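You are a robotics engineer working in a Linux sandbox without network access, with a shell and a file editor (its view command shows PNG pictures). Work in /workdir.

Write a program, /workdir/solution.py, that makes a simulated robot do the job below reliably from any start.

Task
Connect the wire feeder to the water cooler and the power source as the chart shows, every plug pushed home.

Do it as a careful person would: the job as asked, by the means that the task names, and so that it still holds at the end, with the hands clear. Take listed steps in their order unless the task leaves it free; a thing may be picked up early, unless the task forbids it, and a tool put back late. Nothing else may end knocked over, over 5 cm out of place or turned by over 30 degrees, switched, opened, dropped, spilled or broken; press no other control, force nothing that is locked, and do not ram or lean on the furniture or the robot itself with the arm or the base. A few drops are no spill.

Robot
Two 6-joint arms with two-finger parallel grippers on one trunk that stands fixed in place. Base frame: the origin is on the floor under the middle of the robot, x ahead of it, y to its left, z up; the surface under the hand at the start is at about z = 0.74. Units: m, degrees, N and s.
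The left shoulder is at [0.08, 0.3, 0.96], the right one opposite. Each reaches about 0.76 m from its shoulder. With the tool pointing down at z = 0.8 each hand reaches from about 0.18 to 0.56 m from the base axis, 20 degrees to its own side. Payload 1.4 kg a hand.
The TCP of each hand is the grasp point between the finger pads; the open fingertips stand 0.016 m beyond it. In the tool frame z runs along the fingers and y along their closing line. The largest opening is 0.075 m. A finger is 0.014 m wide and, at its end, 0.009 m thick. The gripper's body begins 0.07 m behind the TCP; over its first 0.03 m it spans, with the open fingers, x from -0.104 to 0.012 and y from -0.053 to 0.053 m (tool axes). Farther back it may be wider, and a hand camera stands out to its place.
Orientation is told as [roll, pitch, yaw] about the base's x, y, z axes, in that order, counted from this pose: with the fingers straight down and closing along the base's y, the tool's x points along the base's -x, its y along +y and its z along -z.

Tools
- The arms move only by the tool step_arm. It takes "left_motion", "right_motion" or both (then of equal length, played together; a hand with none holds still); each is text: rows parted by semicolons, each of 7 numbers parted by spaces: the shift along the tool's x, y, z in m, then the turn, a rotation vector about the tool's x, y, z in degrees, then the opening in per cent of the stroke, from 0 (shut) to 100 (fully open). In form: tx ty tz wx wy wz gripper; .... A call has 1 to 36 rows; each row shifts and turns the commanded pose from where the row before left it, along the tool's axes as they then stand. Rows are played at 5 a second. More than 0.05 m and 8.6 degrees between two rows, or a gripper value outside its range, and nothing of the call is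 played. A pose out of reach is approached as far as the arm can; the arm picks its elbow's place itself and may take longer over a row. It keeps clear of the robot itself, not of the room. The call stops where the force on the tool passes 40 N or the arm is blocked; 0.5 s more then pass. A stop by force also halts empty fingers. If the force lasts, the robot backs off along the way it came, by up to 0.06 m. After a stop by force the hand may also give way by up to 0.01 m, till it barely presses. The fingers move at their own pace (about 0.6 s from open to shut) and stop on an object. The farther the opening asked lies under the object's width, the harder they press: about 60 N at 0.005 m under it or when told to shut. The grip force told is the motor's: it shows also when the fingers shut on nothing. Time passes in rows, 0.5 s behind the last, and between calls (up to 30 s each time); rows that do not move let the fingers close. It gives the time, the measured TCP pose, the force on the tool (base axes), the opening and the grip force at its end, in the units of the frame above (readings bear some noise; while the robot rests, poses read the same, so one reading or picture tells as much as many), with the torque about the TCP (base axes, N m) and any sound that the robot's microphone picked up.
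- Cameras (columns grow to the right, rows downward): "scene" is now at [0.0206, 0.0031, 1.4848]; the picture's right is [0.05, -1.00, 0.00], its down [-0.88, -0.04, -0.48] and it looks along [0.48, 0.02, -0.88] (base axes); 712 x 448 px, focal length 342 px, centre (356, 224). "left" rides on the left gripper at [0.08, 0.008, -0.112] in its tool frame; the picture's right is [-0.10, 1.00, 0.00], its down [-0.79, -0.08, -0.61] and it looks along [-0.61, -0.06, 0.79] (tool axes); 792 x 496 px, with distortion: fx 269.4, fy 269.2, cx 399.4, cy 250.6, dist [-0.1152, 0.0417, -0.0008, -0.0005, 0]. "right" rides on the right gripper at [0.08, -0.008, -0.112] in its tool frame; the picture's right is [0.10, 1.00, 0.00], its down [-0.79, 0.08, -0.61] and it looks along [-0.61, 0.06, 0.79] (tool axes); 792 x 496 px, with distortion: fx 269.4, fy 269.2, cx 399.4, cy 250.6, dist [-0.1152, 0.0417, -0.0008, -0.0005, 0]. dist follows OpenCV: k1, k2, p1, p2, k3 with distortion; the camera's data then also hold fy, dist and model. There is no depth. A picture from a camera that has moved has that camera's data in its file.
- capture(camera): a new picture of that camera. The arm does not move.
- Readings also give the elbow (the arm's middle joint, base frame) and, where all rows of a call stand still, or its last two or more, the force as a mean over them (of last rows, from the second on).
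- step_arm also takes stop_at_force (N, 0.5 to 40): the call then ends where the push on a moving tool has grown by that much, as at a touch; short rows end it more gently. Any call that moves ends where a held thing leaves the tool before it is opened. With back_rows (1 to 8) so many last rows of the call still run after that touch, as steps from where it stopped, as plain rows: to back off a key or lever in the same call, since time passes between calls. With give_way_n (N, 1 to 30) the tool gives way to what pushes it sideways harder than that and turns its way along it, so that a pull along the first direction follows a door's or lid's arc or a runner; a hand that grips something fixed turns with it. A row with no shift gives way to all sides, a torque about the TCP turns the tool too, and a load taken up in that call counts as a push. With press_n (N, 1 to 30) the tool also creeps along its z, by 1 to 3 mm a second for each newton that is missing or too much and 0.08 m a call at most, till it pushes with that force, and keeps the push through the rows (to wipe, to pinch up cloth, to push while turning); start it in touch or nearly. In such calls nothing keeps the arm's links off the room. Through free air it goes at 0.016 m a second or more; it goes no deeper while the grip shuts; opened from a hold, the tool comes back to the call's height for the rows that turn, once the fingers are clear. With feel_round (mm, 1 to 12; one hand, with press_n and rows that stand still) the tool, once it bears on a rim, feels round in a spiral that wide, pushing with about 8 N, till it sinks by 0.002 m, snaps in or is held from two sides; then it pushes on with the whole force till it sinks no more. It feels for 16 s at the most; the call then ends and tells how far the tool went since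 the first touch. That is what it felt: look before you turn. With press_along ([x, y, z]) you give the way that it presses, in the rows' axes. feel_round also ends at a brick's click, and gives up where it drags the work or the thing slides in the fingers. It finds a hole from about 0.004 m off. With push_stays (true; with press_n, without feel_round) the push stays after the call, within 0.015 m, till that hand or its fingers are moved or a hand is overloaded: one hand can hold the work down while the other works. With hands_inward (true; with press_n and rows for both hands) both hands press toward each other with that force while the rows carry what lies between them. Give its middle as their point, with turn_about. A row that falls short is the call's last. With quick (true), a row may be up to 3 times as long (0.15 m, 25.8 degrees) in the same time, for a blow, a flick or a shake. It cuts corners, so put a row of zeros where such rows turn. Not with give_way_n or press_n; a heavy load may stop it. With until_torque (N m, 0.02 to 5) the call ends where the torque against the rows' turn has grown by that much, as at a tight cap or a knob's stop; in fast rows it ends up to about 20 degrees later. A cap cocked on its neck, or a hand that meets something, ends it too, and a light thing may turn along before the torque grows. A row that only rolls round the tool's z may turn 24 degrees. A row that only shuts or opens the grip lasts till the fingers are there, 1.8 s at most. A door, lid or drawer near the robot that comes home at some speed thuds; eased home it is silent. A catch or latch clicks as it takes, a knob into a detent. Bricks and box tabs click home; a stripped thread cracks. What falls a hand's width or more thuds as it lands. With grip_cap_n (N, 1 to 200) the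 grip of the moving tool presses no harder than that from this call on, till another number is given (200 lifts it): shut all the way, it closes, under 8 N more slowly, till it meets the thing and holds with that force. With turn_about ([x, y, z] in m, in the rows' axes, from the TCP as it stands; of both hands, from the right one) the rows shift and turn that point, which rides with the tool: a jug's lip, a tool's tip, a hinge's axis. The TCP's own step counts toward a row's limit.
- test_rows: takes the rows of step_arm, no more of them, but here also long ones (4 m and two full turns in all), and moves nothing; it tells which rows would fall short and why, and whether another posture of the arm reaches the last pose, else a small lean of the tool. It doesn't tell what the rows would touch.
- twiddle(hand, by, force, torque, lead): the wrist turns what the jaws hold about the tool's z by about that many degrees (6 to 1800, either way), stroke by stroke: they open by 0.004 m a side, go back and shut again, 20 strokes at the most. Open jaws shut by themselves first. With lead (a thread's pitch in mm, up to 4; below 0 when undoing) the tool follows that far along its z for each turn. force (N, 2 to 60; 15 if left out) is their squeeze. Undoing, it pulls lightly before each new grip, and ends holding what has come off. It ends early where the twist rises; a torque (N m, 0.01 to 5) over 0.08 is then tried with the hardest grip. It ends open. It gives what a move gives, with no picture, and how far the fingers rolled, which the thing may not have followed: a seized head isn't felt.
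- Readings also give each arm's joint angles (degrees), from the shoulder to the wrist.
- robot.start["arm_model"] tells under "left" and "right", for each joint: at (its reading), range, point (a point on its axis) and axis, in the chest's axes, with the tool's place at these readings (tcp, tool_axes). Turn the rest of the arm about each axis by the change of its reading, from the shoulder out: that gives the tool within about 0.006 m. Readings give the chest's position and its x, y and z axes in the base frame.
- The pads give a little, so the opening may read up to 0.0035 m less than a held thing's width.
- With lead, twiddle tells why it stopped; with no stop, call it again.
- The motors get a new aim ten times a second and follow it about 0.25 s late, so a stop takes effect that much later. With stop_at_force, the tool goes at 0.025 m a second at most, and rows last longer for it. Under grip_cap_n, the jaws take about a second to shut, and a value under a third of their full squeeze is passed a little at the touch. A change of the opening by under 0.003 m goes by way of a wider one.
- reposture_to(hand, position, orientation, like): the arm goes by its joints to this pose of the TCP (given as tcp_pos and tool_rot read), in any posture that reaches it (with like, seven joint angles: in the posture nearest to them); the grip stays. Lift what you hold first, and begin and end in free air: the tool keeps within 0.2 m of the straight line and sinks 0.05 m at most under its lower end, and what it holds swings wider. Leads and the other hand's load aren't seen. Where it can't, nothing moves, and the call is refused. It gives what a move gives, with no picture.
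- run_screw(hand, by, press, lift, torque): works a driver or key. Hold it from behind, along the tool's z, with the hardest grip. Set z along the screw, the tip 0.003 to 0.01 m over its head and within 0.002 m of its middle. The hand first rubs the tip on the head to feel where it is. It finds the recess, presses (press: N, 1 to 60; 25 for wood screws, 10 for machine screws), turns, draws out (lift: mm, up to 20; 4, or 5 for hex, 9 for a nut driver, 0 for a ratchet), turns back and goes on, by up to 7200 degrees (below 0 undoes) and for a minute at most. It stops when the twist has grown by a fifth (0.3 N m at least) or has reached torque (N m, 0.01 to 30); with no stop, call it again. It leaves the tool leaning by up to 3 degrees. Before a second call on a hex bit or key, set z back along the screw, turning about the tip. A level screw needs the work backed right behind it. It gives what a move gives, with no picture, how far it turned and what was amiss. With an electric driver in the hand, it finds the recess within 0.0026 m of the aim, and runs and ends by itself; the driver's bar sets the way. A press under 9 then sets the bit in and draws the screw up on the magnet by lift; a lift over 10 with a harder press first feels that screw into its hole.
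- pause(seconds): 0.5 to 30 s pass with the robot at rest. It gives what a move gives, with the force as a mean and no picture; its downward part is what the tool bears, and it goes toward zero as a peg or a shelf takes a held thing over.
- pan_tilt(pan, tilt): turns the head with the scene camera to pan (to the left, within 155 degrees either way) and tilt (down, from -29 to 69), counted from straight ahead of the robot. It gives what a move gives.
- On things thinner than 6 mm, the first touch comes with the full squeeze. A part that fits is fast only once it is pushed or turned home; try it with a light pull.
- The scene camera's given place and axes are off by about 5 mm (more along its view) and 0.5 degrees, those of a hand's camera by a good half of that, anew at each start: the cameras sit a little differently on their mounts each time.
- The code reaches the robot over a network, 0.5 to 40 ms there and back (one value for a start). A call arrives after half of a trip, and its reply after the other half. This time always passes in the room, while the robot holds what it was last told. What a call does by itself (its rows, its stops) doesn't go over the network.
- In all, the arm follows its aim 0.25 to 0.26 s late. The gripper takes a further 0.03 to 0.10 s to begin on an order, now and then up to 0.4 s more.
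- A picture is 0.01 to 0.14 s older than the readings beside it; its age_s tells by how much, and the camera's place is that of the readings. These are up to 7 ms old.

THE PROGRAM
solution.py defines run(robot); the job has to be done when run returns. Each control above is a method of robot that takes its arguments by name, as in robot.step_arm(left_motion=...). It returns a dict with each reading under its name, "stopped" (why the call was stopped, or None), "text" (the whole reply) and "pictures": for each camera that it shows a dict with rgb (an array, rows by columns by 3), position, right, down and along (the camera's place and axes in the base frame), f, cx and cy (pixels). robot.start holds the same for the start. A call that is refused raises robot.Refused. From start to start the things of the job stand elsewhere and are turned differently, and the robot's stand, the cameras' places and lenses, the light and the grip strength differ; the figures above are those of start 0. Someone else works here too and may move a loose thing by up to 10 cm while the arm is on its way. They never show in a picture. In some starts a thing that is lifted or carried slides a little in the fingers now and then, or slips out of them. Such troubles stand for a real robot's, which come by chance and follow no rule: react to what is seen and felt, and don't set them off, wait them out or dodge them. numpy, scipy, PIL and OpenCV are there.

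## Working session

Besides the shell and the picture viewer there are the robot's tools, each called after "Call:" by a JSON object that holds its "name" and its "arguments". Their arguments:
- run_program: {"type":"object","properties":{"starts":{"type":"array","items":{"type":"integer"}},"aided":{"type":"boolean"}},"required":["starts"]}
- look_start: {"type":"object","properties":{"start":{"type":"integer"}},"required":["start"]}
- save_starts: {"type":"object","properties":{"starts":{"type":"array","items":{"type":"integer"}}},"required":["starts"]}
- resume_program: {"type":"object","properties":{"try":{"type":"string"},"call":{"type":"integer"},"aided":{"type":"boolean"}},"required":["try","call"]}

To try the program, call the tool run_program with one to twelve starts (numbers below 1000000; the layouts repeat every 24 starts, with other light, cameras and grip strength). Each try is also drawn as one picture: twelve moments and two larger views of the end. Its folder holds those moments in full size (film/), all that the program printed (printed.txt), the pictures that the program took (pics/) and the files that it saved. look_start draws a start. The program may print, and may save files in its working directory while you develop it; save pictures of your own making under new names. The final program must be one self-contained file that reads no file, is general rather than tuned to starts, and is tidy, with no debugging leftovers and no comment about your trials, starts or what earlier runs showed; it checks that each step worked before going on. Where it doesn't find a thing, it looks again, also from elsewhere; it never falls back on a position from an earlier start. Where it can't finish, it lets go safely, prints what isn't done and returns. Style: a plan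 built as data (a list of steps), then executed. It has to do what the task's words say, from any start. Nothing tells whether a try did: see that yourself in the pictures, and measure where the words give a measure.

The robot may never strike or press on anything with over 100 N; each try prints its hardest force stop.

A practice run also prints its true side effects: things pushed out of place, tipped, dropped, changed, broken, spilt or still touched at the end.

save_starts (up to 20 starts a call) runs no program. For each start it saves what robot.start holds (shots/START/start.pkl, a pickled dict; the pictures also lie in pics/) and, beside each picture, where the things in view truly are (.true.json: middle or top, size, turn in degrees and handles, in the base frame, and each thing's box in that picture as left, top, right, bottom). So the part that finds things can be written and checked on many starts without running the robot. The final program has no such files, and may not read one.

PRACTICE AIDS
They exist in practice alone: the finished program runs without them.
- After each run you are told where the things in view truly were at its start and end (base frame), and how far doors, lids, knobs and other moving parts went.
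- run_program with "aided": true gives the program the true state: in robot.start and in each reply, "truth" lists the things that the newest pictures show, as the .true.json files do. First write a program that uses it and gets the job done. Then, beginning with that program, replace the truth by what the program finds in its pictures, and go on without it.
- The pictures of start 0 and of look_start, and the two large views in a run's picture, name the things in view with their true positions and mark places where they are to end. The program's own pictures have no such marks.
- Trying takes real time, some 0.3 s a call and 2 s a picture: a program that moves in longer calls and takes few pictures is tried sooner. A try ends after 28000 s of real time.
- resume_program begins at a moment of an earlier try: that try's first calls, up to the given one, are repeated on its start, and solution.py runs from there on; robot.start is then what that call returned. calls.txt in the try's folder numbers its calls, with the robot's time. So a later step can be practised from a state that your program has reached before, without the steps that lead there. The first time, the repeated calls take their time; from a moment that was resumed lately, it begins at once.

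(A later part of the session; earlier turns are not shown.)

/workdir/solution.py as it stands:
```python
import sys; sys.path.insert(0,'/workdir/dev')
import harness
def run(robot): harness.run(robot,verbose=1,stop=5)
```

```bash
cd /workdir; cat src/p4_leads.py src/p5_motion.py
```

```text
# ------------------------------------------------------------------------------ plugs and cables

SPINE_STEP = 0.012


def parts_met(lead, plugs, origin, rays):
    """For each plug pose (at its tip, x ahead) and each ray, the part that it meets first, or -1."""
    start = apply(np.swapaxes(plugs.axes, -1, -2), origin - plugs.at).astype(np.float32)
    ox, oy, oz = start.T[..., None]
    dx, dy, dz = np.moveaxis((np.swapaxes(plugs.axes, -1, -2) @ rays.T).astype(np.float32), 1, 0)
    square = dy * dy + dz * dz
    closest = -(oy * dy + oz * dz) / square
    miss = (oy * dz - oz * dy) ** 2 / square
    nearest, met = np.full(dx.shape, np.inf, np.float32), np.full(dx.shape, -1)
    for index, (front, back, first, last, _) in enumerate(lead.parts):
        half = np.sqrt(np.maximum((((first + last) / 2 * MM) ** 2 - miss) / square, 0))
        a, b = (-front * MM - ox) / dx, (-back * MM - ox) / dx
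        enter = np.maximum(closest - half, np.minimum(a, b))
        hit = (enter < np.minimum(closest + half, np.maximum(a, b))) & (enter < nearest)
        nearest, met = np.where(hit, enter, nearest), np.where(hit, index, met)
    return met


def fit_plug(view, evidence, lead, pose_at, spread, firmness=0.0):
    """Fits a plug's shape, posed by pose_at(x), to the picture. Returns its pose and a match from -1 to 1."""
    guess = pose_at(np.zeros((1, len(spread))))[0]
    room = lead.radius + 2 * spread[1] + 0.002
    uv, _ = view.project(guess.points(grid((-lead.length - 0.016, 0.008), (-room, room), (-room, room))))
    near = np.zeros(view.robot.shape, np.uint8)
    fill_hull(near, uv)
    rows, columns = np.nonzero(near)
    if len(rows) < 20:
        return guess, 0.0
    pick = RANDOM.integers(len(rows), size=2500)
    uv = np.column_stack([columns[pick], rows[pick]]) + RANDOM.uniform(-0.5, 0.5, (len(pick), 2))
    rays = view.rays_at(uv)
    gains = np.array([sample(evidence[part[4]], uv) for part in lead.parts] + [np.zeros(len(uv))])
    area = max(1, (parts_met(lead, guess[None], view.pose.at, rays) >= 0).sum())

    def match(x):
        met = parts_met(lead, pose_at(x), view.pose.at, rays)
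        return 2 * gains[met, np.arange(len(uv))].sum(1) / area

    best, _ = climb(lambda x: match(x) - firmness * np.square(x / spread).sum(1), np.zeros(len(spread)), spread,
                    rounds=8, keep=5, brood=14)
    return pose_at(best[None])[0], float(match(best[None])[0])


def plug_probes(lead):
    """(behind the tip, to the side, toward the camera, weight) of test points on and round a plug, by look."""
    probes = {part[4]: [] for part in lead.parts}
    for front, back, first, last, look in lead.parts:
        radius, body = (first + last) / 2 * MM, first * MM > 0.9 * lead.radius and look == lead.look
        for behind in np.linspace(front + 3, back - 3, 4 if body else 2) * MM:
            probes[look].append((behind, 0, radius, 1 if body else 1.5))
            for way in (-1, 1):
                if body:
                    probes[look].append((behind, way * 0.65 * radius, 0.75 * radius, 1))
                    probes[look].append((behind, way * (radius + 0.004), 0, -0.5))
                elif look == lead.look or front == 0:
                    probes[lead.look].append((behind, way * (radius + 0.005), 0, -0.5))
    probes[lead.look].append((-0.006, 0, 0, -1))
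    return {look: np.array(points) for look, points in probes.items()}


@dataclass
class Sighting:
    """One end of a lead: poses along it from the plug's tip backward, and which of them were seen."""
    plug: Pose
    match: float
    spine: Pose
    behind: np.ndarray
    shown: np.ndarray
    bench: "Bench" = field(repr=False)

    @property
    def seen(self):
        return self.match > 0


class Bench:
    """What one picture shows of the bench top."""

    def __init__(self, view, calibration, seated=()):
        self.view = view
        rays = view.rays(2)
        reach = (TABLE + 0.015 - view.pose.at[2]) / np.minimum(rays[..., 2], -1e-3)
        cooler = calibration.panel("cooler")
        zone = Box(cooler, (-0.40, -0.98, -0.1), (0.16, WALL, 0.1))
        hidden = zone.distance(view.pose.at + rays * reach[..., None]) > 0
        for box in calibration.boxes(seated):
            hidden |= box.hit_by(view.pose.at, rays) < reach
        self.hidden = (view.enlarged(hidden) | view.robot) > 0
        self.evidence = view.evidence(self.hidden, 0.5)

    def shows(self, look, points):
        """From -1 to 1: whether these points have that look; 0 where they cannot be seen."""
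        uv, inside = self.view.project(points)
        return 2 * sample(self.evidence[look], uv) * inside

    def spill(self, look, points):
        """From 0 to 1: whether that look, or one like it, goes on at these points beside a lead."""
        return sample(self.view.looks["neutral" if look in ("dark", "light") else look], self.view.project(points)[0])

    def spots(self, look, height, radius, count):
        """Places on the bench, the thickest patches of that look first."""
        rows, columns = np.nonzero(self.evidence[look] > 0.1)
        if len(rows) == 0:
            return np.zeros((0, 3))
        pick = RANDOM.permutation(len(rows))[:20000]
        rays = self.view.rays_at(np.column_stack([columns[pick], rows[pick]]))
        points = self.view.pose.at + rays * ((height - self.view.pose.at[2]) / np.minimum(rays[:, 2:], -1e-3))
        points = points[np.unique(np.rint(points / 0.005), axis=0, return_index=True)[1]]
        ring = spin(2, np.arange(8) * np.pi / 4)[..., 0]
        inner, outer = (self.shows(look, points[:, None] + k * radius * ring).mean(1) for k in (0.7, 3))
        return points[np.argsort(0.6 * outer - inner)[:count]]

    def plugs(self, lead, near=None):
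        """The plugs of this lead that lie in view, as (pose, match), the best first."""
        height, probes = TABLE + lead.radius, plug_probes(lead)
        middle = np.array([-next(part[0] + part[1] for part in lead.parts if part[4] == lead.look) / 2 * MM, 0, 0])

        def pose_at(x):
            return level(x[:, 0], x[:, 1], height, x[:, 2]) @ Pose(-middle, np.eye(3))

        def score(x):
            plugs = pose_at(x)
            aside = unit(np.cross(plugs.ahead, self.view.pose.at - plugs.at))
            frames = Pose(plugs.at, np.stack([-plugs.ahead, aside, np.cross(aside, plugs.ahead)], -1))
            return sum(self.shows(look, frames.points(at[:, :3])) @ at[:, 3] for look, at in probes.items())

        spots = self.spots(lead.look, height, lead.radius, 300)
        if near is not None:
            spots = spots[np.linalg.norm(spots - near, axis=1) < 0.17]
        starts = np.array([(x, y, heading) for x, y, _ in spots for heading in np.arange(20) * np.pi / 10])
        marks = score(starts) if len(starts) else np.zeros(0)
        found = []
        while len(found) < 3 and (marks > 0).any():
            close = np.linalg.norm(starts[:, :2] - starts[np.argmax(marks), :2], axis=1) < 0.03
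            x, _ = climb(score, starts[close], [0.003, 0.003, 6 * DEG], rounds=5)
            marks[close | (np.linalg.norm(starts[:, :2] - x[:2], axis=1) < 0.03)] = -1
            plug, match = fit_plug(self.view, self.evidence, lead, lambda d: pose_at(x + d),
                                   np.array([0.002, 0.002, 3 * DEG]), 0.001)
            flanks = grid(-lead.length * np.array([0.1, 0.4, 0.7, 1]), np.array([-1, 1]) * (lead.radius + 0.01), [0])
            found.append((plug, match - self.spill(lead.look, plug.points(flanks)).mean()))
        found.sort(key=lambda plug: -plug[1])
        middles = [plug.points([middle])[0] for plug, _ in found]
        return [found[i] for i in range(len(found))
                if all(np.linalg.norm(middles[i] - better) > 0.035 for better in middles[:i])]

    def trace(self, lead, start, length):
        """Follows a cable along the x of the start pose. Returns poses along it and how well each shows."""
        height, side = TABLE + lead.cable_radius, lead.cable_radius + 0.007
        paths = np.array([[[start.at[0], start.at[1], start.heading, 0, 0]]])
        marks = np.zeros(1)
        bends = np.arange(-4, 5) * 5 * DEG
        for _ in range(round(length / SPINE_STEP)):
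            parent, bend = np.repeat(np.arange(len(paths)), len(bends)), np.tile(bends, len(paths))
            x, y, heading, last_bend, _ = paths[parent, -1].T
            heading = heading + bend
            step = level(x + SPINE_STEP * np.cos(heading), y + SPINE_STEP * np.sin(heading), height, heading)
            shown = self.shows(lead.look, step.points([(-0.006, 0, 0), (0, 0.002, 0), (0, -0.002, 0)])).mean(1)
            spill = self.spill(lead.look, step.points([(0, side, 0), (0, -side, 0)])).max(1)
            shown = np.where(shown > 0, shown * (1 - 0.9 * spill), np.maximum(shown, -0.5))
            marks = marks[parent] + shown - 2 * bend ** 2 - 2 * (bend - last_bend) ** 2
            paths = np.concatenate([paths[parent], np.column_stack([step.at[:, :2], heading, bend, shown])[:, None]], 1)
            order = np.argsort(-marks)
            cells = np.rint(paths[order, -1, :3] / [0.003, 0.003, 8 * DEG])
            keep = order[np.sort(np.unique(cells, axis=0, return_index=True)[1])[:120]]
            paths, marks = paths[keep], marks[keep]
        x, y, heading, _, shown = paths[0, 1:].T
        return level(x, y, height, heading), shown

    def sighting(self, lead, plug, match):
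        """A plug in view with the cable behind it."""
        rear = plug @ level(-lead.length, 0, 0, np.pi)
        cable, shown = self.trace(lead, rear, CABLE_LENGTH)
        on_plug = np.arange(lead.pin + 0.014, lead.length - 0.004, 0.008)
        spine = level(*np.vstack([plug.at - on_plug[:, None] * plug.ahead, cable.at]).T,
                      np.r_[np.full(len(on_plug), plug.heading), cable.heading + np.pi])
        behind = np.r_[on_plug, lead.length + SPINE_STEP * np.arange(1, len(shown) + 1)]
        return Sighting(plug, match, spine, behind, np.r_[np.ones(len(on_plug)), shown] > 0.3, self)

    def lost_ends(self, lead):
        """Where a cable in view passes out of sight, each taken as an end with its plug just beyond."""
        spots = self.spots(lead.look, TABLE + lead.cable_radius, lead.cable_radius, 300)
        if len(spots) < 10:
            return []
        index, heading = grid(np.arange(len(spots)), np.arange(18) * np.pi / 18).T
        seeds = level(*spots[index.astype(int)].T, heading)
        shown = self.shows(lead.look, seeds.points(grid(np.arange(-0.03, 0.031, 0.006), (-0.011, 0, 0.011), [0])))
        seed = seeds[np.argmax(shown.reshape(len(index), -1, 3).mean(1) @ [-0.5, 1, -0.5])]
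        ends = []
        for way in (0, np.pi):
            cable, shown = self.trace(lead, seed @ level(0, 0, 0, way), CABLE_LENGTH)
            last = np.argmax(np.cumsum(shown - 0.15))
            end = self.sighting(lead, cable[last] @ level(lead.length + 0.01, 0, 0, 0), 0.0)
            end.shown &= end.behind > lead.length
            if end.shown.sum() > 6:
                ends.append(end)
        return ends

    def cable_near(self, lead, pose):
        """The stretch of cable that lies nearest to where it is expected, and how well it shows."""
        along = np.linspace(-0.025, 0.025, 9)

        def pose_at(x):
            return pose @ level(0, x[:, 0], 0, x[:, 1])

        def score(x):
            stretch = pose_at(x)
            on = self.shows(lead.look, stretch.points(grid(along, np.array([-0.7, 0, 0.7]) * lead.cable_radius, [0])))
            beside = self.spill(lead.look, stretch.points(grid(along, np.array([-2, 2]) * lead.cable_radius, [0])))
            return on.mean(1) - beside.mean(1) - 4 * np.abs(x[:, 0])

        x, shown = climb(score, grid(np.arange(-0.03, 0.031, 0.002), np.arange(-24, 25, 8) * DEG), [0.001, 3 * DEG], 4)
        return pose_at(x[None])[0], shown

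    def clutter(self, lead, poses, radius):
        """From 0 to 1: how much of other leads lies where the fingers would come down beside these poses."""
        aside = (np.asarray(radius)[..., None] + [0.005, 0.010])[..., None] * [-1, 1]
        local = np.stack(np.broadcast_arrays(np.array([-0.006, 0.002, 0.01])[:, None, None], aside[..., None, :, :], 0), -1)
        points = poses.points(local.reshape(local.shape[:-4] + (-1, 3)))
        points[..., 2] = TABLE + 0.006
        looks = {other.look for other in LEADS.values()} - {lead.look}
        return np.minimum(3 * np.max([self.shows(look, points) for look in looks], 0).clip(0).mean(-1), 1)


# ------------------------------------------------------------------------------ moving the arms

PARKED = np.array([0, 0, 86, 72, 90, 0]) * DEG
JOINT_LEVER = np.array([0.4, 0.45, 0.35, 0.25, 0.2, 0.12])
ROW_SHIFT, ROW_TURN = 0.048, 8.4 * DEG
FINGER_COUNT = 2 * len(FINGER_BALLS)


class Setback(Exception):
    """Something did not work out; the step can be tried again."""


def other(side):
    return "left" if side == "right" else "right"


def rows_needed(start, end):
    cosine = (np.sum(start.axes * end.axes, (-2, -1)) - 1) / 2
    return np.maximum(np.linalg.norm(end.at - start.at, axis=-1) / ROW_SHIFT,
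                      np.arccos(np.clip(cosine, -1, 1)) / ROW_TURN)


class Body:
    """The robot's readings and commands. Its poses are as the arms read them, not calibrated."""

    def __init__(self, robot):
        self.robot = robot
        self.note(robot.start)
        self.aim = dict(self.read)
        self.grip = {side: STROKE for side in SIDES}

    def note(self, reply):
        self.read, self.opening, self.force = {}, {}, {}
        for side in SIDES:
            turned = Rotation.from_euler("xyz", reply[side + "_tool_rot"], degrees=True).as_matrix()
            self.read[side] = Pose(np.array(reply[side + "_tcp_pos"], float), turned @ np.diag([-1.0, 1, -1]))
            self.opening[side] = float(reply[side + "_opening"])
            self.force[side] = np.array(reply[side + "_contact_force"], float)
        self.heard = " ".join(line for line in reply["text"].splitlines() if line.startswith("heard"))

    def play(self, side, poses, pace=1.0, rest=0, **options):
        """Takes the commanded pose along straight lines through the poses, then rests for some rows."""
        rows = []
        for pose in poses:
            count = max(1, int(np.ceil(rows_needed(self.aim[side], pose) / pace)))
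            line = self.aim[side].toward(pose, np.linspace(0, 1, count + 1))
            steps = line[:-1].inverse() @ line[1:]
            rows += list(np.column_stack([steps.at, turn_vector(steps.axes) / DEG]))
            self.aim[side] = pose
        rows += [np.zeros(6)] * rest
        opening = min(100 * self.grip[side] / STROKE, 100)
        for first in range(0, len(rows), 36):
            text = ";".join(" ".join(f"{value:.5f}" for value in (*row, opening)) for row in rows[first:first + 36])
            try:
                reply = self.robot.step_arm(**{side + "_motion": text}, **options)
            except self.robot.Refused as refusal:
                self.aim[side] = self.read[side]
                raise Setback(f"a move was refused: {refusal}") from refusal
            self.note(reply)
            if reply["stopped"]:
                self.aim[side] = self.read[side]
                raise Setback(f"the {side} arm stopped: {reply['stopped']}")

    def move(self, side, poses, **options):
        """Like play, but counted from where the tool has got to, which takes out its lag."""
        self.aim[side] = self.read[side]
        self.play(side, poses, **options)

    def set_grip(self, side, opening):
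        self.grip[side] = opening
        self.play(side, [], rest=2)


class Room:
    """What one arm has to keep clear of: firm things, and the leads that hang from their sockets."""

    def __init__(self, side, calibration, body, seated):
        self.side, self.calibration = side, calibration
        self.firm = [*calibration.boxes(seated), *TRUNK, *SHOULDERS,
                     Box(calibration.panel("cooler"), (-0.5, WALL + 0.02, -1), (1, 1, 1))]
        self.leads = [Box(calibration.socket(machine, colour), (-0.15, -0.02, -0.2), (0, 0.02, 0.005))
                      for colour, machine in seated]
        far = other(side)
        self.far_centres, self.far_radii = calibration.balls(
            far, calibration.true_joints(far, body.read[far]), body.opening[far])

    def clearance(self, q, opening):
        """The least gap between the arm and anything firm. A joint near its limit counts as a gap too."""
        known = np.nan_to_num(q)
        centres, radii = self.calibration.balls(self.side, known, opening)
        gap = np.min([box.distance(centres) for box in self.firm], 0)
        for centre, radius in zip(self.far_centres[FINGER_COUNT::2], self.far_radii[FINGER_COUNT::2]):
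            gap = np.minimum(gap, np.linalg.norm(centres - centre, axis=-1) - radius - 0.03)
        gap[..., -len(WRIST_BALLS) - 9:] -= 0.006
        gap[..., -2:] += 0.05
        over_bench = centres[..., 2] - TABLE + 0.03 * (np.arange(len(radii)) < FINGER_COUNT)
        read = self.calibration.read_joints(self.side, known)
        to_limit = 0.15 * np.minimum(read - JOINT_RANGE[:, 0], JOINT_RANGE[:, 1] - read).min(-1)
        return np.where(np.isnan(q).any(-1), -1, np.minimum((np.minimum(gap, over_bench) - radii).min(-1), to_limit))

    def clearance_at(self, tools, opening):
        return self.clearance(self.calibration.joints(self.side, tools), opening)

    def clearance_of_leads(self, q, opening):
        """The least gap between the hand and the leads, hanging or lying."""
        centres, radii = self.calibration.balls(self.side, q, opening)
        gap = np.min([centres[..., 2] - TABLE - 0.025] + [box.distance(centres) for box in self.leads], 0)
        return (gap - radii).min(-1)

    def route(self, start, goal, opening, tether=None):
        """Joint angles, a row apart, along a clear way. A tether (place, length) keeps the tool near that place."""
        def gaps(q):
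            found = [self.clearance(q, opening), self.clearance_of_leads(q, opening) + 0.01]
            if tether is not None:
                found.append(tether[1] - np.linalg.norm(self.calibration.tool(self.side, q).at - tether[0], axis=-1))
            return np.stack(found, -1)

        def distance(a, b):
            return np.linalg.norm((a - b) * JOINT_LEVER, axis=-1)

        ends = np.array([start, goal])
        at_ends = gaps(ends)

        def clear(q, kinds):
            wanted = np.minimum((at_ends + 0.1 * distance(q[:, None], ends)[..., None]).min(1) - 0.003, 0.02)
            return (gaps(q) >= wanted)[:, kinds].all(1)

        for kinds in (slice(None), slice(None, None, 2)):
            share = RANDOM.uniform(size=(300, 1))
            vias = start + share * (goal - start)
            vias += RANDOM.uniform(0, 0.8, (300, 1)) ** 2 * (PARKED - vias) * [0, 1, 1, 1, 0, 0]
            vias += RANDOM.uniform(0.01, 0.06, (300, 1)) * RANDOM.normal(size=(300, 6)) / JOINT_LEVER
            nodes = np.vstack([ends, vias[clear(vias, kinds)][:70]])
            cost = distance(nodes[:, None], nodes) + 0.02
            checked = set()
            for _ in range(250):
                onward = dijkstra(cost, indices=1, return_predecessors=True)[1]
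                if onward[0] < 0:
                    break
                chain = [0]
                while chain[-1] != 1:
                    chain.append(onward[chain[-1]])
                for a, b in set(zip(chain[:-1], chain[1:])) - checked:
                    if not clear(np.linspace(nodes[a], nodes[b], int(cost[a, b] / 0.015) + 2), kinds).all():
                        cost[a, b] = cost[b, a] = np.inf
                        break
                    checked.add((a, b))
                else:
                    return np.vstack([self.rows_between(nodes[a], nodes[b]) for a, b in zip(chain[:-1], chain[1:])])
        raise Setback(f"the {self.side} arm has no clear way")

    def rows_between(self, start, end):
        line = np.linspace(start, end, 60)
        tools = forward(self.side, line)
        rows = np.r_[0, np.cumsum(rows_needed(tools[:-1], tools[1:]) + 1e-9)]
        marks = np.linspace(0, rows[-1], int(rows[-1] / 0.9) + 2)[1:]
        return start + np.interp(marks, rows, np.linspace(0, 1, 60))[:, None] * (end - start)
```

```bash
cd /workdir; cat src/p6_holds.py src/p7_job.py
```

```text
# ------------------------------------------------------------------------------ choosing holds

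ENOUGH_ROOM = 0.002
PLENTY_OF_ROOM = 0.014


def grasp(spine, radius, lean, roll):
    """The tool that holds a lying lead there, with a fingertip on the bench, and the tool lifted from there."""
    axes = tool_axes(spine.heading, lean, roll)
    upward = (spin(2, spine.heading) @ spin(0, roll))[..., 2]
    height = 0.007 * np.abs(axes[..., 2, 0]) + (radius + 0.003) * np.abs(axes[..., 2, 1]) - 0.015 * axes[..., 2, 2]
    tool = Pose(spine.at + ((TABLE + height - spine.at[..., 2]) / upward[..., 2])[..., None] * upward, axes)
    return tool, tool.moved(0.065 * upward - 0.012 * spine.ahead)


def open_for(radius):
    return 2 * radius + 0.013


@dataclass
class Hold:
    """A way to take a lead off the bench: by its plug, ready to plug it in, or only to lay it elsewhere."""
    side: str
    colour: str
    sighting: Sighting
    spine: Pose
    behind: float
    radius: float
    lean: float
    roll: float
    ready: bool
    merit: float

    @property
    def lead(self):
        return LEADS[self.colour]

    @property
    def tools(self):
        return grasp(self.spine, self.radius, self.lean, self.roll)


def nominal_plug(lead, roll=0.0):
    """Where a plug lies in the tool's frame when it is held ready."""
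    tool, _ = grasp(level(0, 0, TABLE + lead.radius, 0), lead.radius, lead.lean, roll)
    return tool.inverse() @ Pose(np.array([lead.hold_at, 0, TABLE + lead.radius]), spin(0, roll))


def room_to_grasp(room, spine, radius, lean, roll):
    tool, above = grasp(spine, radius, lean, roll)
    opening = open_for(np.max(radius))
    return np.minimum(np.minimum(room.clearance_at(tool, opening), room.clearance_at(above, opening)), PLENTY_OF_ROOM)


def plugging_pose(room, lead, socket, held):
    """The socket, rolled about its axis so that the hand has most room, and how much that is."""
    rolls = np.arange(-45, 46, 5) * DEG
    mouths = socket @ Pose(np.zeros(3), spin(0, rolls))
    gap = np.min([room.clearance_at(mouths.moved(depth * socket.ahead) @ held.inverse(), opening)
                  for depth, opening in ((lead.pin, open_for(lead.radius)), (-0.04, 2 * lead.radius))], 0)
    best = np.argmax(np.minimum(gap, PLENTY_OF_ROOM) - 0.006 * np.abs(rolls))
    return mouths[best], gap[best]


def ready_holds(room, colour, sighting):
    lead = LEADS[colour]
    rolls = np.arange(-30, 31, 7.5) * DEG
    spine = sighting.plug @ level(-lead.hold_at, 0, 0, 0)
    gap = room_to_grasp(room, spine, lead.radius, lead.lean, rolls)
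    clutter = sighting.bench.clutter(lead, spine, lead.radius)
    merit = gap - 0.012 * np.abs(rolls) - 0.008 * clutter + 0.008 * sighting.match
    return [Hold(room.side, colour, sighting, spine, lead.hold_at, lead.radius, lead.lean, rolls[i], True, merit[i])
            for i in np.flatnonzero(gap > ENOUGH_ROOM)]


def moving_holds(room, colour, sighting):
    lead = LEADS[colour]
    body_end = max(part[1] for part in lead.parts if part[2] * MM > 0.9 * lead.radius) * MM
    on_body = sighting.behind < body_end - 0.004
    usable = np.flatnonzero(sighting.shown & (on_body | (sighting.behind > lead.length + 0.015)))
    usable = np.r_[usable[:8], usable[8:30:2]]
    index, flip, lean, roll = grid(usable, (0, np.pi), np.arange(-20, 41, 20) * DEG, np.arange(-30, 31, 15) * DEG).T
    index = index.astype(int)
    spine = sighting.spine[index] @ level(0, 0, 0, flip)
    radius = np.where(on_body, lead.radius, lead.cable_radius)[index]
    gap = room_to_grasp(room, spine, radius, lean, roll)
    merit = (gap - 0.014 * np.abs(roll) - 0.002 * np.abs(lean) - 0.05 * sighting.behind[index]
             - 0.015 * sighting.bench.clutter(lead, spine, radius) + 0.008 * sighting.match)
    return [Hold(room.side, colour, sighting, spine[i], sighting.behind[index[i]], radius[i], lean[i], roll[i], False,
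                 merit[i]) for i in np.flatnonzero(gap > ENOUGH_ROOM)]


def better_place(hold, rooms, takers, tether):
    """The hold, moved to where it lays its plug in the open, so that one of the takers can then hold it ready."""
    lead, calibration = hold.lead, rooms[hold.side].calibration
    steps = np.arange(-0.24, 0.241, 0.03)
    dx, dy, swing = grid(steps, steps, np.arange(-90, 91, 30) * DEG).T
    x, y, _ = hold.spine.at
    moves = level(x + dx, y + dy, 0, swing) @ level(-x, -y, 0, 0)
    spines, plugs = moves @ hold.spine, moves @ hold.sighting.plug @ level(-lead.hold_at, 0, 0, 0)
    open_bench = Box(calibration.panel("feeder"), (-0.21, -0.5, -1), (-0.07, 0.4, 1))
    slack = ramp(hold.behind - lead.length, 0.02, 0.15)
    merit = (-0.02 * np.hypot(dx, dy) - (0.001 + 0.01 * slack) * np.abs(swing) - 0.3 * open_bench.distance(plugs.at).clip(0)
             - 0.3 * (0.26 + 0.04 * slack - plugs.at[:, 0]).clip(0) - 0.1 * (0.03 - np.hypot(dx, dy)).clip(0))
    if tether is not None:
        merit -= (np.linalg.norm(spines.at - tether[0], axis=1) - tether[1] + 0.03).clip(0)
    keep = np.argsort(-merit)[:600]
    spines, plugs, merit = spines[keep], plugs[keep], merit[keep]
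    gap = room_to_grasp(rooms[hold.side], spines, hold.radius, hold.lean, hold.roll)
    merit += np.where(gap > ENOUGH_ROOM, gap, -1)
    merit += np.max([room_to_grasp(rooms[side], plugs, lead.radius, lead.lean, 0.0).clip(-0.03) for side in takers], 0)
    merit -= 0.008 * sum(hold.sighting.bench.clutter(lead, plugs, radius) for radius in (0.0, 0.012, 0.024))
    best = np.argmax(merit)
    return replace(hold, spine=spines[best]) if gap[best] > ENOUGH_ROOM else None


# ------------------------------------------------------------------------------ the job

STILL = level(0, 0, 0, 0)
SEARCH = MM * np.array([(0, 0.7), (0, 3.2), (0, -1.8), (2.5, 0.7), (-2.5, 0.7), (0, 5.7), (2.5, 3.2), (-2.5, 3.2),
                        (0, -4.3), (2.5, -1.8), (-2.5, -1.8)])


class Job:
    def __init__(self, robot):
        self.robot = robot
        self.body = Body(robot)
        self.calibration = Calibration({side: self.body.read[side].inverse() @ View(side, robot.start["pictures"][side]).read
                                        for side in SIDES})
        self.drift = {side: STILL for side in SIDES}
        self.mounted = set()
        self.seated = []
        self.hold = None
        self.way_out = {}
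        self.attempt = 0

    # --- seeing

    def view(self, camera, picture=None):
        """A picture with its pose, its looks and the robot marked in it."""
        view = View(camera, picture or self.robot.capture(camera=camera)["pictures"][camera])
        if camera in SIDES and camera not in self.mounted and self.body.opening[camera] > STROKE - 0.002:
            if self.calibration.fit_mount(view, STROKE):
                self.mounted.add(camera)
        view.pose = self.calibration.camera(view)
        view.mark_trunk()
        for side in SIDES:
            if side == camera:
                view.mark_hand(self.calibration.mount[side], self.body.opening[side])
            else:
                centres, radii = self.calibration.balls(side, self.joints(side), self.body.opening[side])
                view.mark_balls(centres, radii + 0.008)
        view.classify()
        return view

    def look(self, camera, picture=None, wide=False):
        """A picture that has also been used to correct the calibration."""
        view = self.view(camera, picture)
        view.anchored = self.calibration.update(view, view.robot, wide)
        if camera in SIDES:
            self.drift[camera] = view.pose @ self.calibration.camera(view).inverse()
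        return view

    def bench(self, camera):
        return Bench(self.look(camera), self.calibration, self.seated)

    # --- moving

    def joints(self, side):
        return self.calibration.true_joints(side, self.body.read[side])

    def tool(self, side):
        return self.drift[side] @ self.calibration.true_tool(side, self.body.read[side])

    def as_read(self, side, tool):
        read = self.calibration.read_tool(side, self.drift[side].inverse() @ tool)
        if np.isnan(read.at).any():
            raise Setback(f"a place is out of the {side} arm's reach")
        return read

    def room(self, side):
        return Room(side, self.calibration, self.body, self.seated)

    def tether(self, colour, behind):
        """Where the lead's other end is fixed, if it is, and how far the hand may go from there."""
        lead = LEADS[colour]
        for machine in (machine for seated, machine in self.seated if seated == colour):
            anchor = self.calibration.socket(machine, colour) @ level(lead.pin - lead.length, 0, 0, 0)
            return anchor.at, CABLE_LENGTH + lead.length - behind - 0.03
        return None

    def go(self, side, goal, tether=None):
        """Takes an arm by a clear way to a tool pose or to joint angles."""
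        if isinstance(goal, Pose):
            goal = self.calibration.joints(side, goal)
        opening = max(self.body.opening[side], self.body.grip[side])
        route = self.room(side).route(self.joints(side), goal, opening, tether)
        self.drift[side] = STILL
        self.body.move(side, forward(side, self.calibration.read_joints(side, route)), rest=1)

    def glide(self, side, *tools, pace=0.5, rest=0):
        self.body.move(side, [self.as_read(side, tool) for tool in tools], pace=pace, rest=rest)

    def settle(self, side, tool, within=0.0007):
        """Glides to a pose, and makes up for what the soft joints leave short."""
        for _ in range(3):
            self.glide(side, tool, rest=1)
            if np.linalg.norm(self.tool(side).at - tool.at) < within:
                break

    def park(self, side):
        if np.abs(self.calibration.read_joints(side, self.joints(side)) - PARKED).max() > 6 * DEG:
            self.go(side, PARKED + self.joints(side) - self.calibration.read_joints(side, self.joints(side)))

    def let_go(self):
        """Lays down what is held, opens, backs away and parks both arms."""
        hold, self.hold = self.hold, None
        if hold is not None and hold.side not in self.way_out and self.body.opening[hold.side] > 0.004:
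            tool, above = hold.tools
            self.go(hold.side, above, self.tether(hold.colour, hold.behind))
            self.way_out[hold.side] = above
            self.glide(hold.side, tool.moved(0.001 * UP))
        if hold is not None:
            self.body.set_grip(hold.side, max(open_for(hold.radius), self.body.opening[hold.side] + 0.008))
        while self.way_out:
            self.glide(*self.way_out.popitem())
        for side in SIDES:
            self.park(side)

    # --- the steps

    def get_bearings(self):
        """Finds the machines, and the errors of the cameras and of the arms."""
        pictures = self.robot.start["pictures"]
        view = self.view("scene", pictures["scene"])
        self.calibration.find_machines(view)
        if self.calibration.update(view, view.robot):
            for side in SIDES:
                self.look(side, pictures[side], wide=True)
        for side in SIDES:
            self.park(side)
        view = self.view("scene")
        self.calibration.update(view, view.robot)
        for side in SIDES:
            room = self.room(side)
            back, aside = grid(np.arange(0.1, 0.2, 0.02), np.arange(0, 0.3, 0.04)).T
            places = self.calibration.panel("feeder") @ level(-back, SIDES[side] * aside, 0.06, 0)
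            tools = Pose(places.at, tool_axes(places.heading, 47 * DEG))
            best = np.argmax(np.minimum(room.clearance_at(tools, STROKE), 0.035) - 0.05 * back - 0.02 * np.abs(aside - 0.12))
            self.go(side, tools[best])
            self.look(side, wide=True)
            self.park(side)

    def takers(self, rooms, colour, machine):
        """The arms that can push this plug in."""
        lead, socket = LEADS[colour], self.calibration.socket(machine, colour)
        return [side for side in SIDES if plugging_pose(rooms[side], lead, socket, nominal_plug(lead))[1] > ENOUGH_ROOM]

    def choose_hold(self, colour, machine):
        lead, socket = LEADS[colour], self.calibration.socket(machine, colour)
        rooms = {side: self.room(side) for side in SIDES}
        takers = self.takers(rooms, colour, machine)
        if not takers:
            raise Setback("no arm has room at the socket")
        partner = next(self.calibration.socket(name, colour) for name, _ in CHART[colour] if name != machine)

        def merit(hold):
            outward = hold.sighting.plug.ahead @ unit(socket.at - partner.at)
            near = np.linalg.norm(socket.at[:2] - [0.06, 0.3 * SIDES[hold.side]])
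            return hold.merit + 0.006 * outward - 0.01 * near + 0.001 * self.attempt * RANDOM.normal()

        bench = self.bench("scene")
        sightings = [bench.sighting(lead, plug, match) for plug, match in bench.plugs(lead) if match > 0.25]
        holds = [hold for side in takers for sighting in sightings for hold in ready_holds(rooms[side], colour, sighting)]
        if not holds:
            sightings = sightings or bench.lost_ends(lead)
            holds = [hold for side in SIDES for sighting in sightings for hold in moving_holds(rooms[side], colour, sighting)]
        if not holds:
            raise Setback(f"no {colour} lead is in reach")
        return max(holds, key=merit)

    def aim_again(self, hold):
        """The hold, corrected by a look from close above."""
        bench, lead = self.bench(hold.side), hold.lead
        if hold.behind > lead.length:
            spine, shown = bench.cable_near(lead, hold.spine)
            options = [spine] if shown > 0.3 else []
        else:
            within = hold.sighting.plug.inverse() @ hold.spine
            options = [plug @ within for plug, match in bench.plugs(lead, hold.spine.at) if match > 0.25]
        for spine in options:
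            if np.linalg.norm(spine.at - hold.spine.at) < 0.035 and spine.ahead @ hold.spine.ahead > np.cos(25 * DEG):
                if room_to_grasp(self.room(hold.side), spine, hold.radius, hold.lean, hold.roll) > -0.001:
                    return replace(hold, spine=spine)
        raise Setback(f"the {hold.colour} lead is not where it was seen")

    def pick_up(self, hold):
        side = hold.side
        self.body.grip[side] = open_for(hold.radius)
        self.go(side, hold.tools[1])
        hold = self.aim_again(hold)
        tool, above = hold.tools
        self.way_out[side] = above
        self.glide(side, tool.toward(above, 0.8), tool.toward(above, 0.3), rest=1)
        self.glide(side, tool.moved(-0.003 * UP), pace=0.25)
        self.hold = hold
        self.body.set_grip(side, 0)
        if not -0.0045 < self.body.opening[side] - 2 * hold.radius < 0.002:
            raise Setback(f"the fingers did not close on the {hold.colour} lead alone")
        self.glide(side, self.way_out.pop(side))

    def see_plug_in_hand(self, hold):
        """Where the plug lies in the tool's frame, from a picture."""
        view, lead = self.look(hold.side), hold.lead
        nominal = nominal_plug(lead, hold.roll)
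        return nominal

    def plug_in(self, machine):
        hold = self.hold
        side, colour, lead = hold.side, hold.colour, hold.lead
        held = nominal_plug(lead, hold.roll)
        mouth, _ = plugging_pose(self.room(side), lead, self.calibration.socket(machine, colour), held)
        self.go(side, mouth.moved(-0.035 * mouth.ahead - 0.012 * UP) @ held.inverse(), self.tether(colour, hold.behind))
        held = self.see_plug_in_hand(hold)
        mouth, gap = plugging_pose(self.room(side), lead, self.calibration.socket(machine, colour), held)
        self.push_home(side, lead, mouth, held)
        self.seated.append((colour, machine))
        tool = self.tool(side)
        self.way_out[side] = tool.moved(0.035 * mouth.axes[:, 2] - 0.035 * mouth.ahead)

    def push_home(self, side, lead, mouth, held):
        def tool_at(depth, offset):
            return mouth.moved(depth * mouth.ahead + offset) @ held.inverse()

        def tip():
            return (self.tool(side) @ held).at - mouth.at

        for across, up in SEARCH:
            offset = across * np.cross(UP, mouth.ahead) + up * UP
            self.settle(side, tool_at(-0.007, offset))
            lag = self.body.read[side].inverse() @ self.body.aim[side]
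            self.body.play(side, [self.as_read(side, tool_at(lead.pin - 0.004, offset)) @ lag], pace=0.08)
            if tip() @ mouth.ahead < 0.004:
                continue
            for force in (6, 11, 16, 21, 26):
                tool = tool_at(tip() @ mouth.ahead + 0.0015, offset)
                aim = self.loaded(side, self.as_read(side, tool), held.at, force * mouth.ahead) @ lag
                self.body.play(side, [aim], pace=0.15, rest=1)
                if self.body.heard:
                    break
            snapped = "snap" in self.body.heard
            self.body.play(side, [self.body.read[side] @ lag], pace=0.3)
            if snapped:
                return
        raise Setback("the plug did not go in")

    def loaded(self, side, read, point, force):
        """The command that keeps the soft wrist at a pose while a point on the tool pushes with a force."""
        q = backward(side, read)
        places = forward(side, q + 1e-5 * np.vstack([np.zeros(6), np.eye(6)])).points([point])[:, 0]
        torque = (places[1:] - places[0]) / 1e-5 @ force
        return forward(side, q + torque / JOINT_STIFFNESS)

    def connect(self, colour, machine):
        for self.attempt in range(8):
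            try:
                self.let_go()
                hold = self.choose_hold(colour, machine)
                if hold.ready:
                    self.pick_up(hold)
                    self.plug_in(machine)
                    return True
                rooms = {side: self.room(side) for side in SIDES}
                place = better_place(hold, rooms, self.takers(rooms, colour, machine), self.tether(colour, hold.behind))
                self.pick_up(hold)
                self.hold = place or self.hold
            except Setback as setback:
                print(f"{colour} plug, {machine}: {setback}")
        return False


def make_plan():
    plan = [("get_bearings",)]
    plan += [("connect", colour, "feeder") for colour in ("blue", "green", "black", "red", "grey")]
    plan += [("connect", colour, CHART[colour][1][0]) for colour in ("red", "blue", "green", "black", "grey")]
    return plan + [("let_go",)]


def run(robot):
    job = Job(robot)
    for action, *details in make_plan():
        getattr(job, action)(*details)
```

```bash
cd /workdir; ls dev runs shots | head -150; cat dev/harness.py dev/e1.py dev/build.py
```

```text
dev:
__pycache__
a.txt
b.txt
ba0.pkl
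ba0.py
build.py
c1.pkl
c1.py
c2.pkl
c2.py
c2h.pkl
c2h.txt
c2l.pkl
c2s.pkl
c2s.txt
c3.py
c4.py
cam.py
chart.png
e1.py
e1_013.pkl
f0.py
f1.py
f2.py
f3.py
f4.py
fixes1.pkl
g.png
g2.png
grid.py
grid0.png
grid1.png
grid2.png
grid3.png
harness.py
kin.py
mean_left.png
mean_right.png
mount.pkl
sol.py
t1.py
t2.py
t3.py
t4.py
t5.py
trk.py
views.pkl
xl.py
zoom.py

runs:
002_start1
004_start1
005_start1
006_start1
007_start1
008_start1
009_start1
010_start1
011_start1
012_start1
013_start1

shots:
0
1
10
11
12
13
14
15
16
17
18
19
2
20
21
22
23
3
4
5
6
7
8
9
"""dev harness: logs calls, snapshots the job; solution.py sets options and calls run"""
import sys,pickle,time,copy,functools,traceback,io
sys.path.insert(0,'/workdir/dev')
import sol; from sol import *
np.set_printoptions(precision=4,suppress=True,linewidth=200)
class Proxy:
    def __init__(s,robot,n=0):
        s.r=robot; s.start=robot.start; s.Refused=robot.Refused; s.n=n; s.log=[]; s.last=robot.start; s.truth=None
    def __getattr__(s,name):
        if name.startswith('__'): raise AttributeError(name)
        def call(**kw):
            r=getattr(s.r,name)(**kw); s.n+=1
            if 'time_s' in r: s.last=r
            if 'truth' in r and name=='capture': s.truth=r['truth']
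            s.log.append((s.n,name,kw,{k:v for k,v in r.items() if k!='pictures'}))
            for l in r['text'].split('\n'):
                if l and not l.startswith(('left_','right_','time_s','chest','head','truth','left joints','right joints','picture','stops so')) and name!='capture': say('   |',l[:200])
            return r
        return call
P=None
def say(*a): print(f'[{P.n} {P.last["time_s"]:.0f}s]',*a)
class Pk(pickle.Pickler):
    def persistent_id(s,o):
        if o is P: return 'robot'
        if isinstance(o,(Bench,View)): return 'none'
class Un(pickle.Unpickler):
    def persistent_load(s,i): return P if i=='robot' else None
def snap(job,tag,extra=None):
    with open(f'snap_{P.n:03d}_{tag}.pkl','wb') as f: Pk(f).dump((job,extra))
def load(f): return Un(open(f,'rb')).load()
def wrap(cls,name,before=None,after=None):
    f=getattr(cls,name)
    def g(self,*a,**k):
        if before: before(self,*a,**k)
        r=f(self,*a,**k)
        if after: after(self,r,*a,**k)
        return r
    setattr(cls,name,g)
def tplug(colour,near):
    c=[t for t in (P.truth or []) if t['name']==colour+' plug' and 'centre' in t]
    return min(c,key=lambda t:np.linalg.norm(np.array(t['centre'])-near)) if c else None
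def cmp(colour,plug):
    c=plug.at-plug.ahead*LEADS[colour].length/2; t=tplug(colour,c)
    return '' if t is None else f"truth-est {np.round((np.array(t['centre'])-c)@plug.axes*1e3,1)} yaw {t['yaw']}/{plug.heading/DEG:.1f} tilt {t['tilt']}"
def hs(h): return f"{h.side} {'ready' if h.ready else 'MOVE'} at {h.spine.at[:2].round(3)} hd {h.spine.heading/DEG:.0f} s {h.behind:.3f} lean {h.lean/DEG:.0f} roll {h.roll/DEG:.0f} m {h.merit*1e3:.1f} match {h.sighting.match:.2f}"
VERB=[0]
def hooks():
    wrap(Job,'choose_hold',after=lambda j,h,*a:say('hold',hs(h)))
    wrap(Job,'aim_again',after=lambda j,h,h0:say('aimed',np.round((h0.spine.inverse()@h.spine).at[:2]*1e3,1),f'{(h.spine.heading-h0.spine.heading)/DEG:.1f}',cmp(h.colour,h.spine@level(h.behind,0,0,0)) if h.ready else ''))
    def grip(b,r,side,o):
        if o==0:
            j=JOB[0]; e=j.hold.tools[0].inverse()@j.tool(side); say('shut',b.opening[side],'F',b.force[side],'tool err',np.round((j.tool(side).at-j.hold.tools[0].at)@j.hold.spine.axes*1e3,1),np.round(turn_vector(e.axes)/DEG,1))
    wrap(Body,'set_grip',after=grip)
    def lk(j,v,cam,*a,**k):
        if cam!='scene':
            d=j.drift[cam]; t=j.calibration.true_tool(cam,j.body.read[cam])
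            if VERB[0] or not v.anchored: say('look',cam,v.anchored,'drift',np.round(((d@t).at-t.at)*1e3,1),np.round(turn_vector(d.axes)/DEG,2),np.round(j.calibration.state[Calibration.SLOTS[cam]][:6]/DEG,1))
        snap(j,'look',(cam,v.pose))
    wrap(Job,'look',after=lk)
    wrap(Job,'see_plug_in_hand',after=lambda j,held,h:say('in hand',np.round((nominal_plug(h.lead,h.roll).inverse()@held).at*1e3,1),np.round(turn_vector(nominal_plug(h.lead,h.roll).axes.T@held.axes)/DEG,1),cmp(h.colour,j.tool(h.side)@held)))
    def ph(j,side,lead,mouth,held): snap(j,'push',(side,lead,mouth,held)); PUSH[:]=[side,mouth,held]; say('push roll',round(np.arcsin(mouth.axes[2,1])/DEG))
    wrap(Job,'push_home',before=ph,after=lambda *a:PUSH.clear())
    def pl(b,r,side,*a,**k):
        if PUSH and JOB[0].hold is not None and (VERB[0] or b.heard):
            t=PUSH[1].inverse()@JOB[0].tool(side)@PUSH[2]; say('   tip',np.round(t.at*1e3,1),np.round(turn_vector(t.axes)/DEG,1),'F',np.round(b.force[side]@PUSH[1].axes,1))
    wrap(Body,'play',after=pl)
    wrap(Job,'let_go',before=lambda j:PUSH.clear())
JOB=[None];PUSH=[]
def start(robot,resume=None,verbose=0):
    global P
    VERB[0]=verbose; hooks()
    P=Proxy(robot,int(resume.split('snap_')[1].split('_')[0]) if resume else 0)
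    if resume: job,extra=load(resume)
    else: job,extra=Job(P),None
    JOB[0]=job; return job,extra
def run(robot,resume=None,verbose=0,stop=99):
    job,first=start(robot,resume,verbose); t0=time.time()
    try:
        for i,(action,*d) in enumerate(make_plan()):
            if i<(first or 0) or i>stop: continue
            snap(job,f'step{i}',i); say('==',i,action,*d,f'real {time.time()-t0:.0f} cpu {time.process_time():.0f}'); getattr(job,action)(*d)
        say('seated',len(job.seated),f'real {time.time()-t0:.0f}')
    finally: finish()
def finish(): pickle.dump(P.log,open('log.pkl','wb'))
"""true camera poses of a run's hand pictures, with the machines at their true places"""
import sys,glob,json,os; sys.path.insert(0,'/workdir/dev')
from c1 import *
def run_pictures(run):
    d=glob.glob(f'/workdir/runs/{run}*')[0]; L=pickle.load(open(d+'/log.pkl','rb'))
    files=[f for f in sorted(glob.glob(d+'/pics/*.png'),key=lambda f:int(os.path.basename(f).split('_')[0])) if not os.path.basename(f).startswith('000')]
    last=None; out=[]; i=0
    for n,name,kw,r in L:
        if 'left_tcp_pos' in r: last=r
        if name=='capture':
            f=files[i]; i+=1; p=json.load(open(f[:-4]+'.json')); p['rgb']=np.array(Image.open(f).convert('RGB'))
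            out.append((n,kw['camera'],p,last,r.get('truth'),f))
    return d,out
def true_state(n):
    st=np.zeros(9)
    for cam in('scene','left','right'):
      for th in truth(n,cam):
        for i,(m,k) in enumerate((('cooler','water cooler'),('feeder','wire feeder'),('power','power source'))):
            if th['name']==k:
                a=(th['yaw']+90)*DEG; p=np.array(th['centre'][:2])-(th['size'][1]/2-(0.014 if m=='power' else 0))*np.array([np.cos(a),np.sin(a)]); st[3*i:3*i+3]=[*p,a]
    return st
if __name__=='__main__':
    run=sys.argv[1]; d,pics=run_pictures(run); n0=int(d.split('start')[1])
    import harness
    job=harness.load(sorted(glob.glob(d+'/snap_*.pkl'))[-1])[0]; C=job.calibration
    st=true_state(n0%24); print('est',C.state[:9].round(3),'true',st.round(3))
    base=C.state.copy(); k=[i for i in (0,3,6) if st[i]]; off=np.mean([st[i:i+2]-base[i:i+2] for i in k],0); base[[0,3,6]]+=off[0]; base[[1,4,7]]+=off[1]
    res=[]
    for n,cam,p,r,tr,f in pics:
        if cam=='scene': continue
        read=Pose(np.array(r[cam+'_tcp_pos']),rpy(r[cam+'_tool_rot'])); v=View(cam,p)
        C.state=base.copy(); C.state[21:24]=0; C.state[30:33]=0
        C.covariance=np.diag(np.square([0.0007,0.0007,0.15*DEG]*3+[1e-4]*6+([1.5*DEG]*3+[2.5*DEG]*3+[0.004]*3)*2))
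        v.pose=C.camera(v); v.mark_trunk(); v.mark_hand(C.mount[cam],r[cam+'_opening']); v.classify()
        ok=C.update(v,v.robot,True)
        tool=v.pose@C.mount[cam].inverse(); q=backward(cam,read); dq=backward(cam,tool)-q
        tv=turn_vector(tool.axes@read.axes.T)/DEG; print(n,cam[0],int(ok),'rot',np.round(tv,1),'q',np.round(q/DEG).astype(int),'dq',np.round(dq/DEG,1),'dp',np.round((tool.at-read.at)*1e3),round(r[cam+'_opening'],3))
        if ok: res.append((n,cam,q,dq,r[cam+'_opening']))
    pickle.dump(res,open(f'/workdir/dev/e1_{run}.pkl','wb'))
import glob,sys
src=''.join(open(f).read() for f in sorted(glob.glob('/workdir/src/p*.py'))).rstrip('\n')+'\n'
open('/workdir/dev/sol.py','w').write(src)
if 'final' in sys.argv: open('/workdir/solution.py','w').write(src)
```

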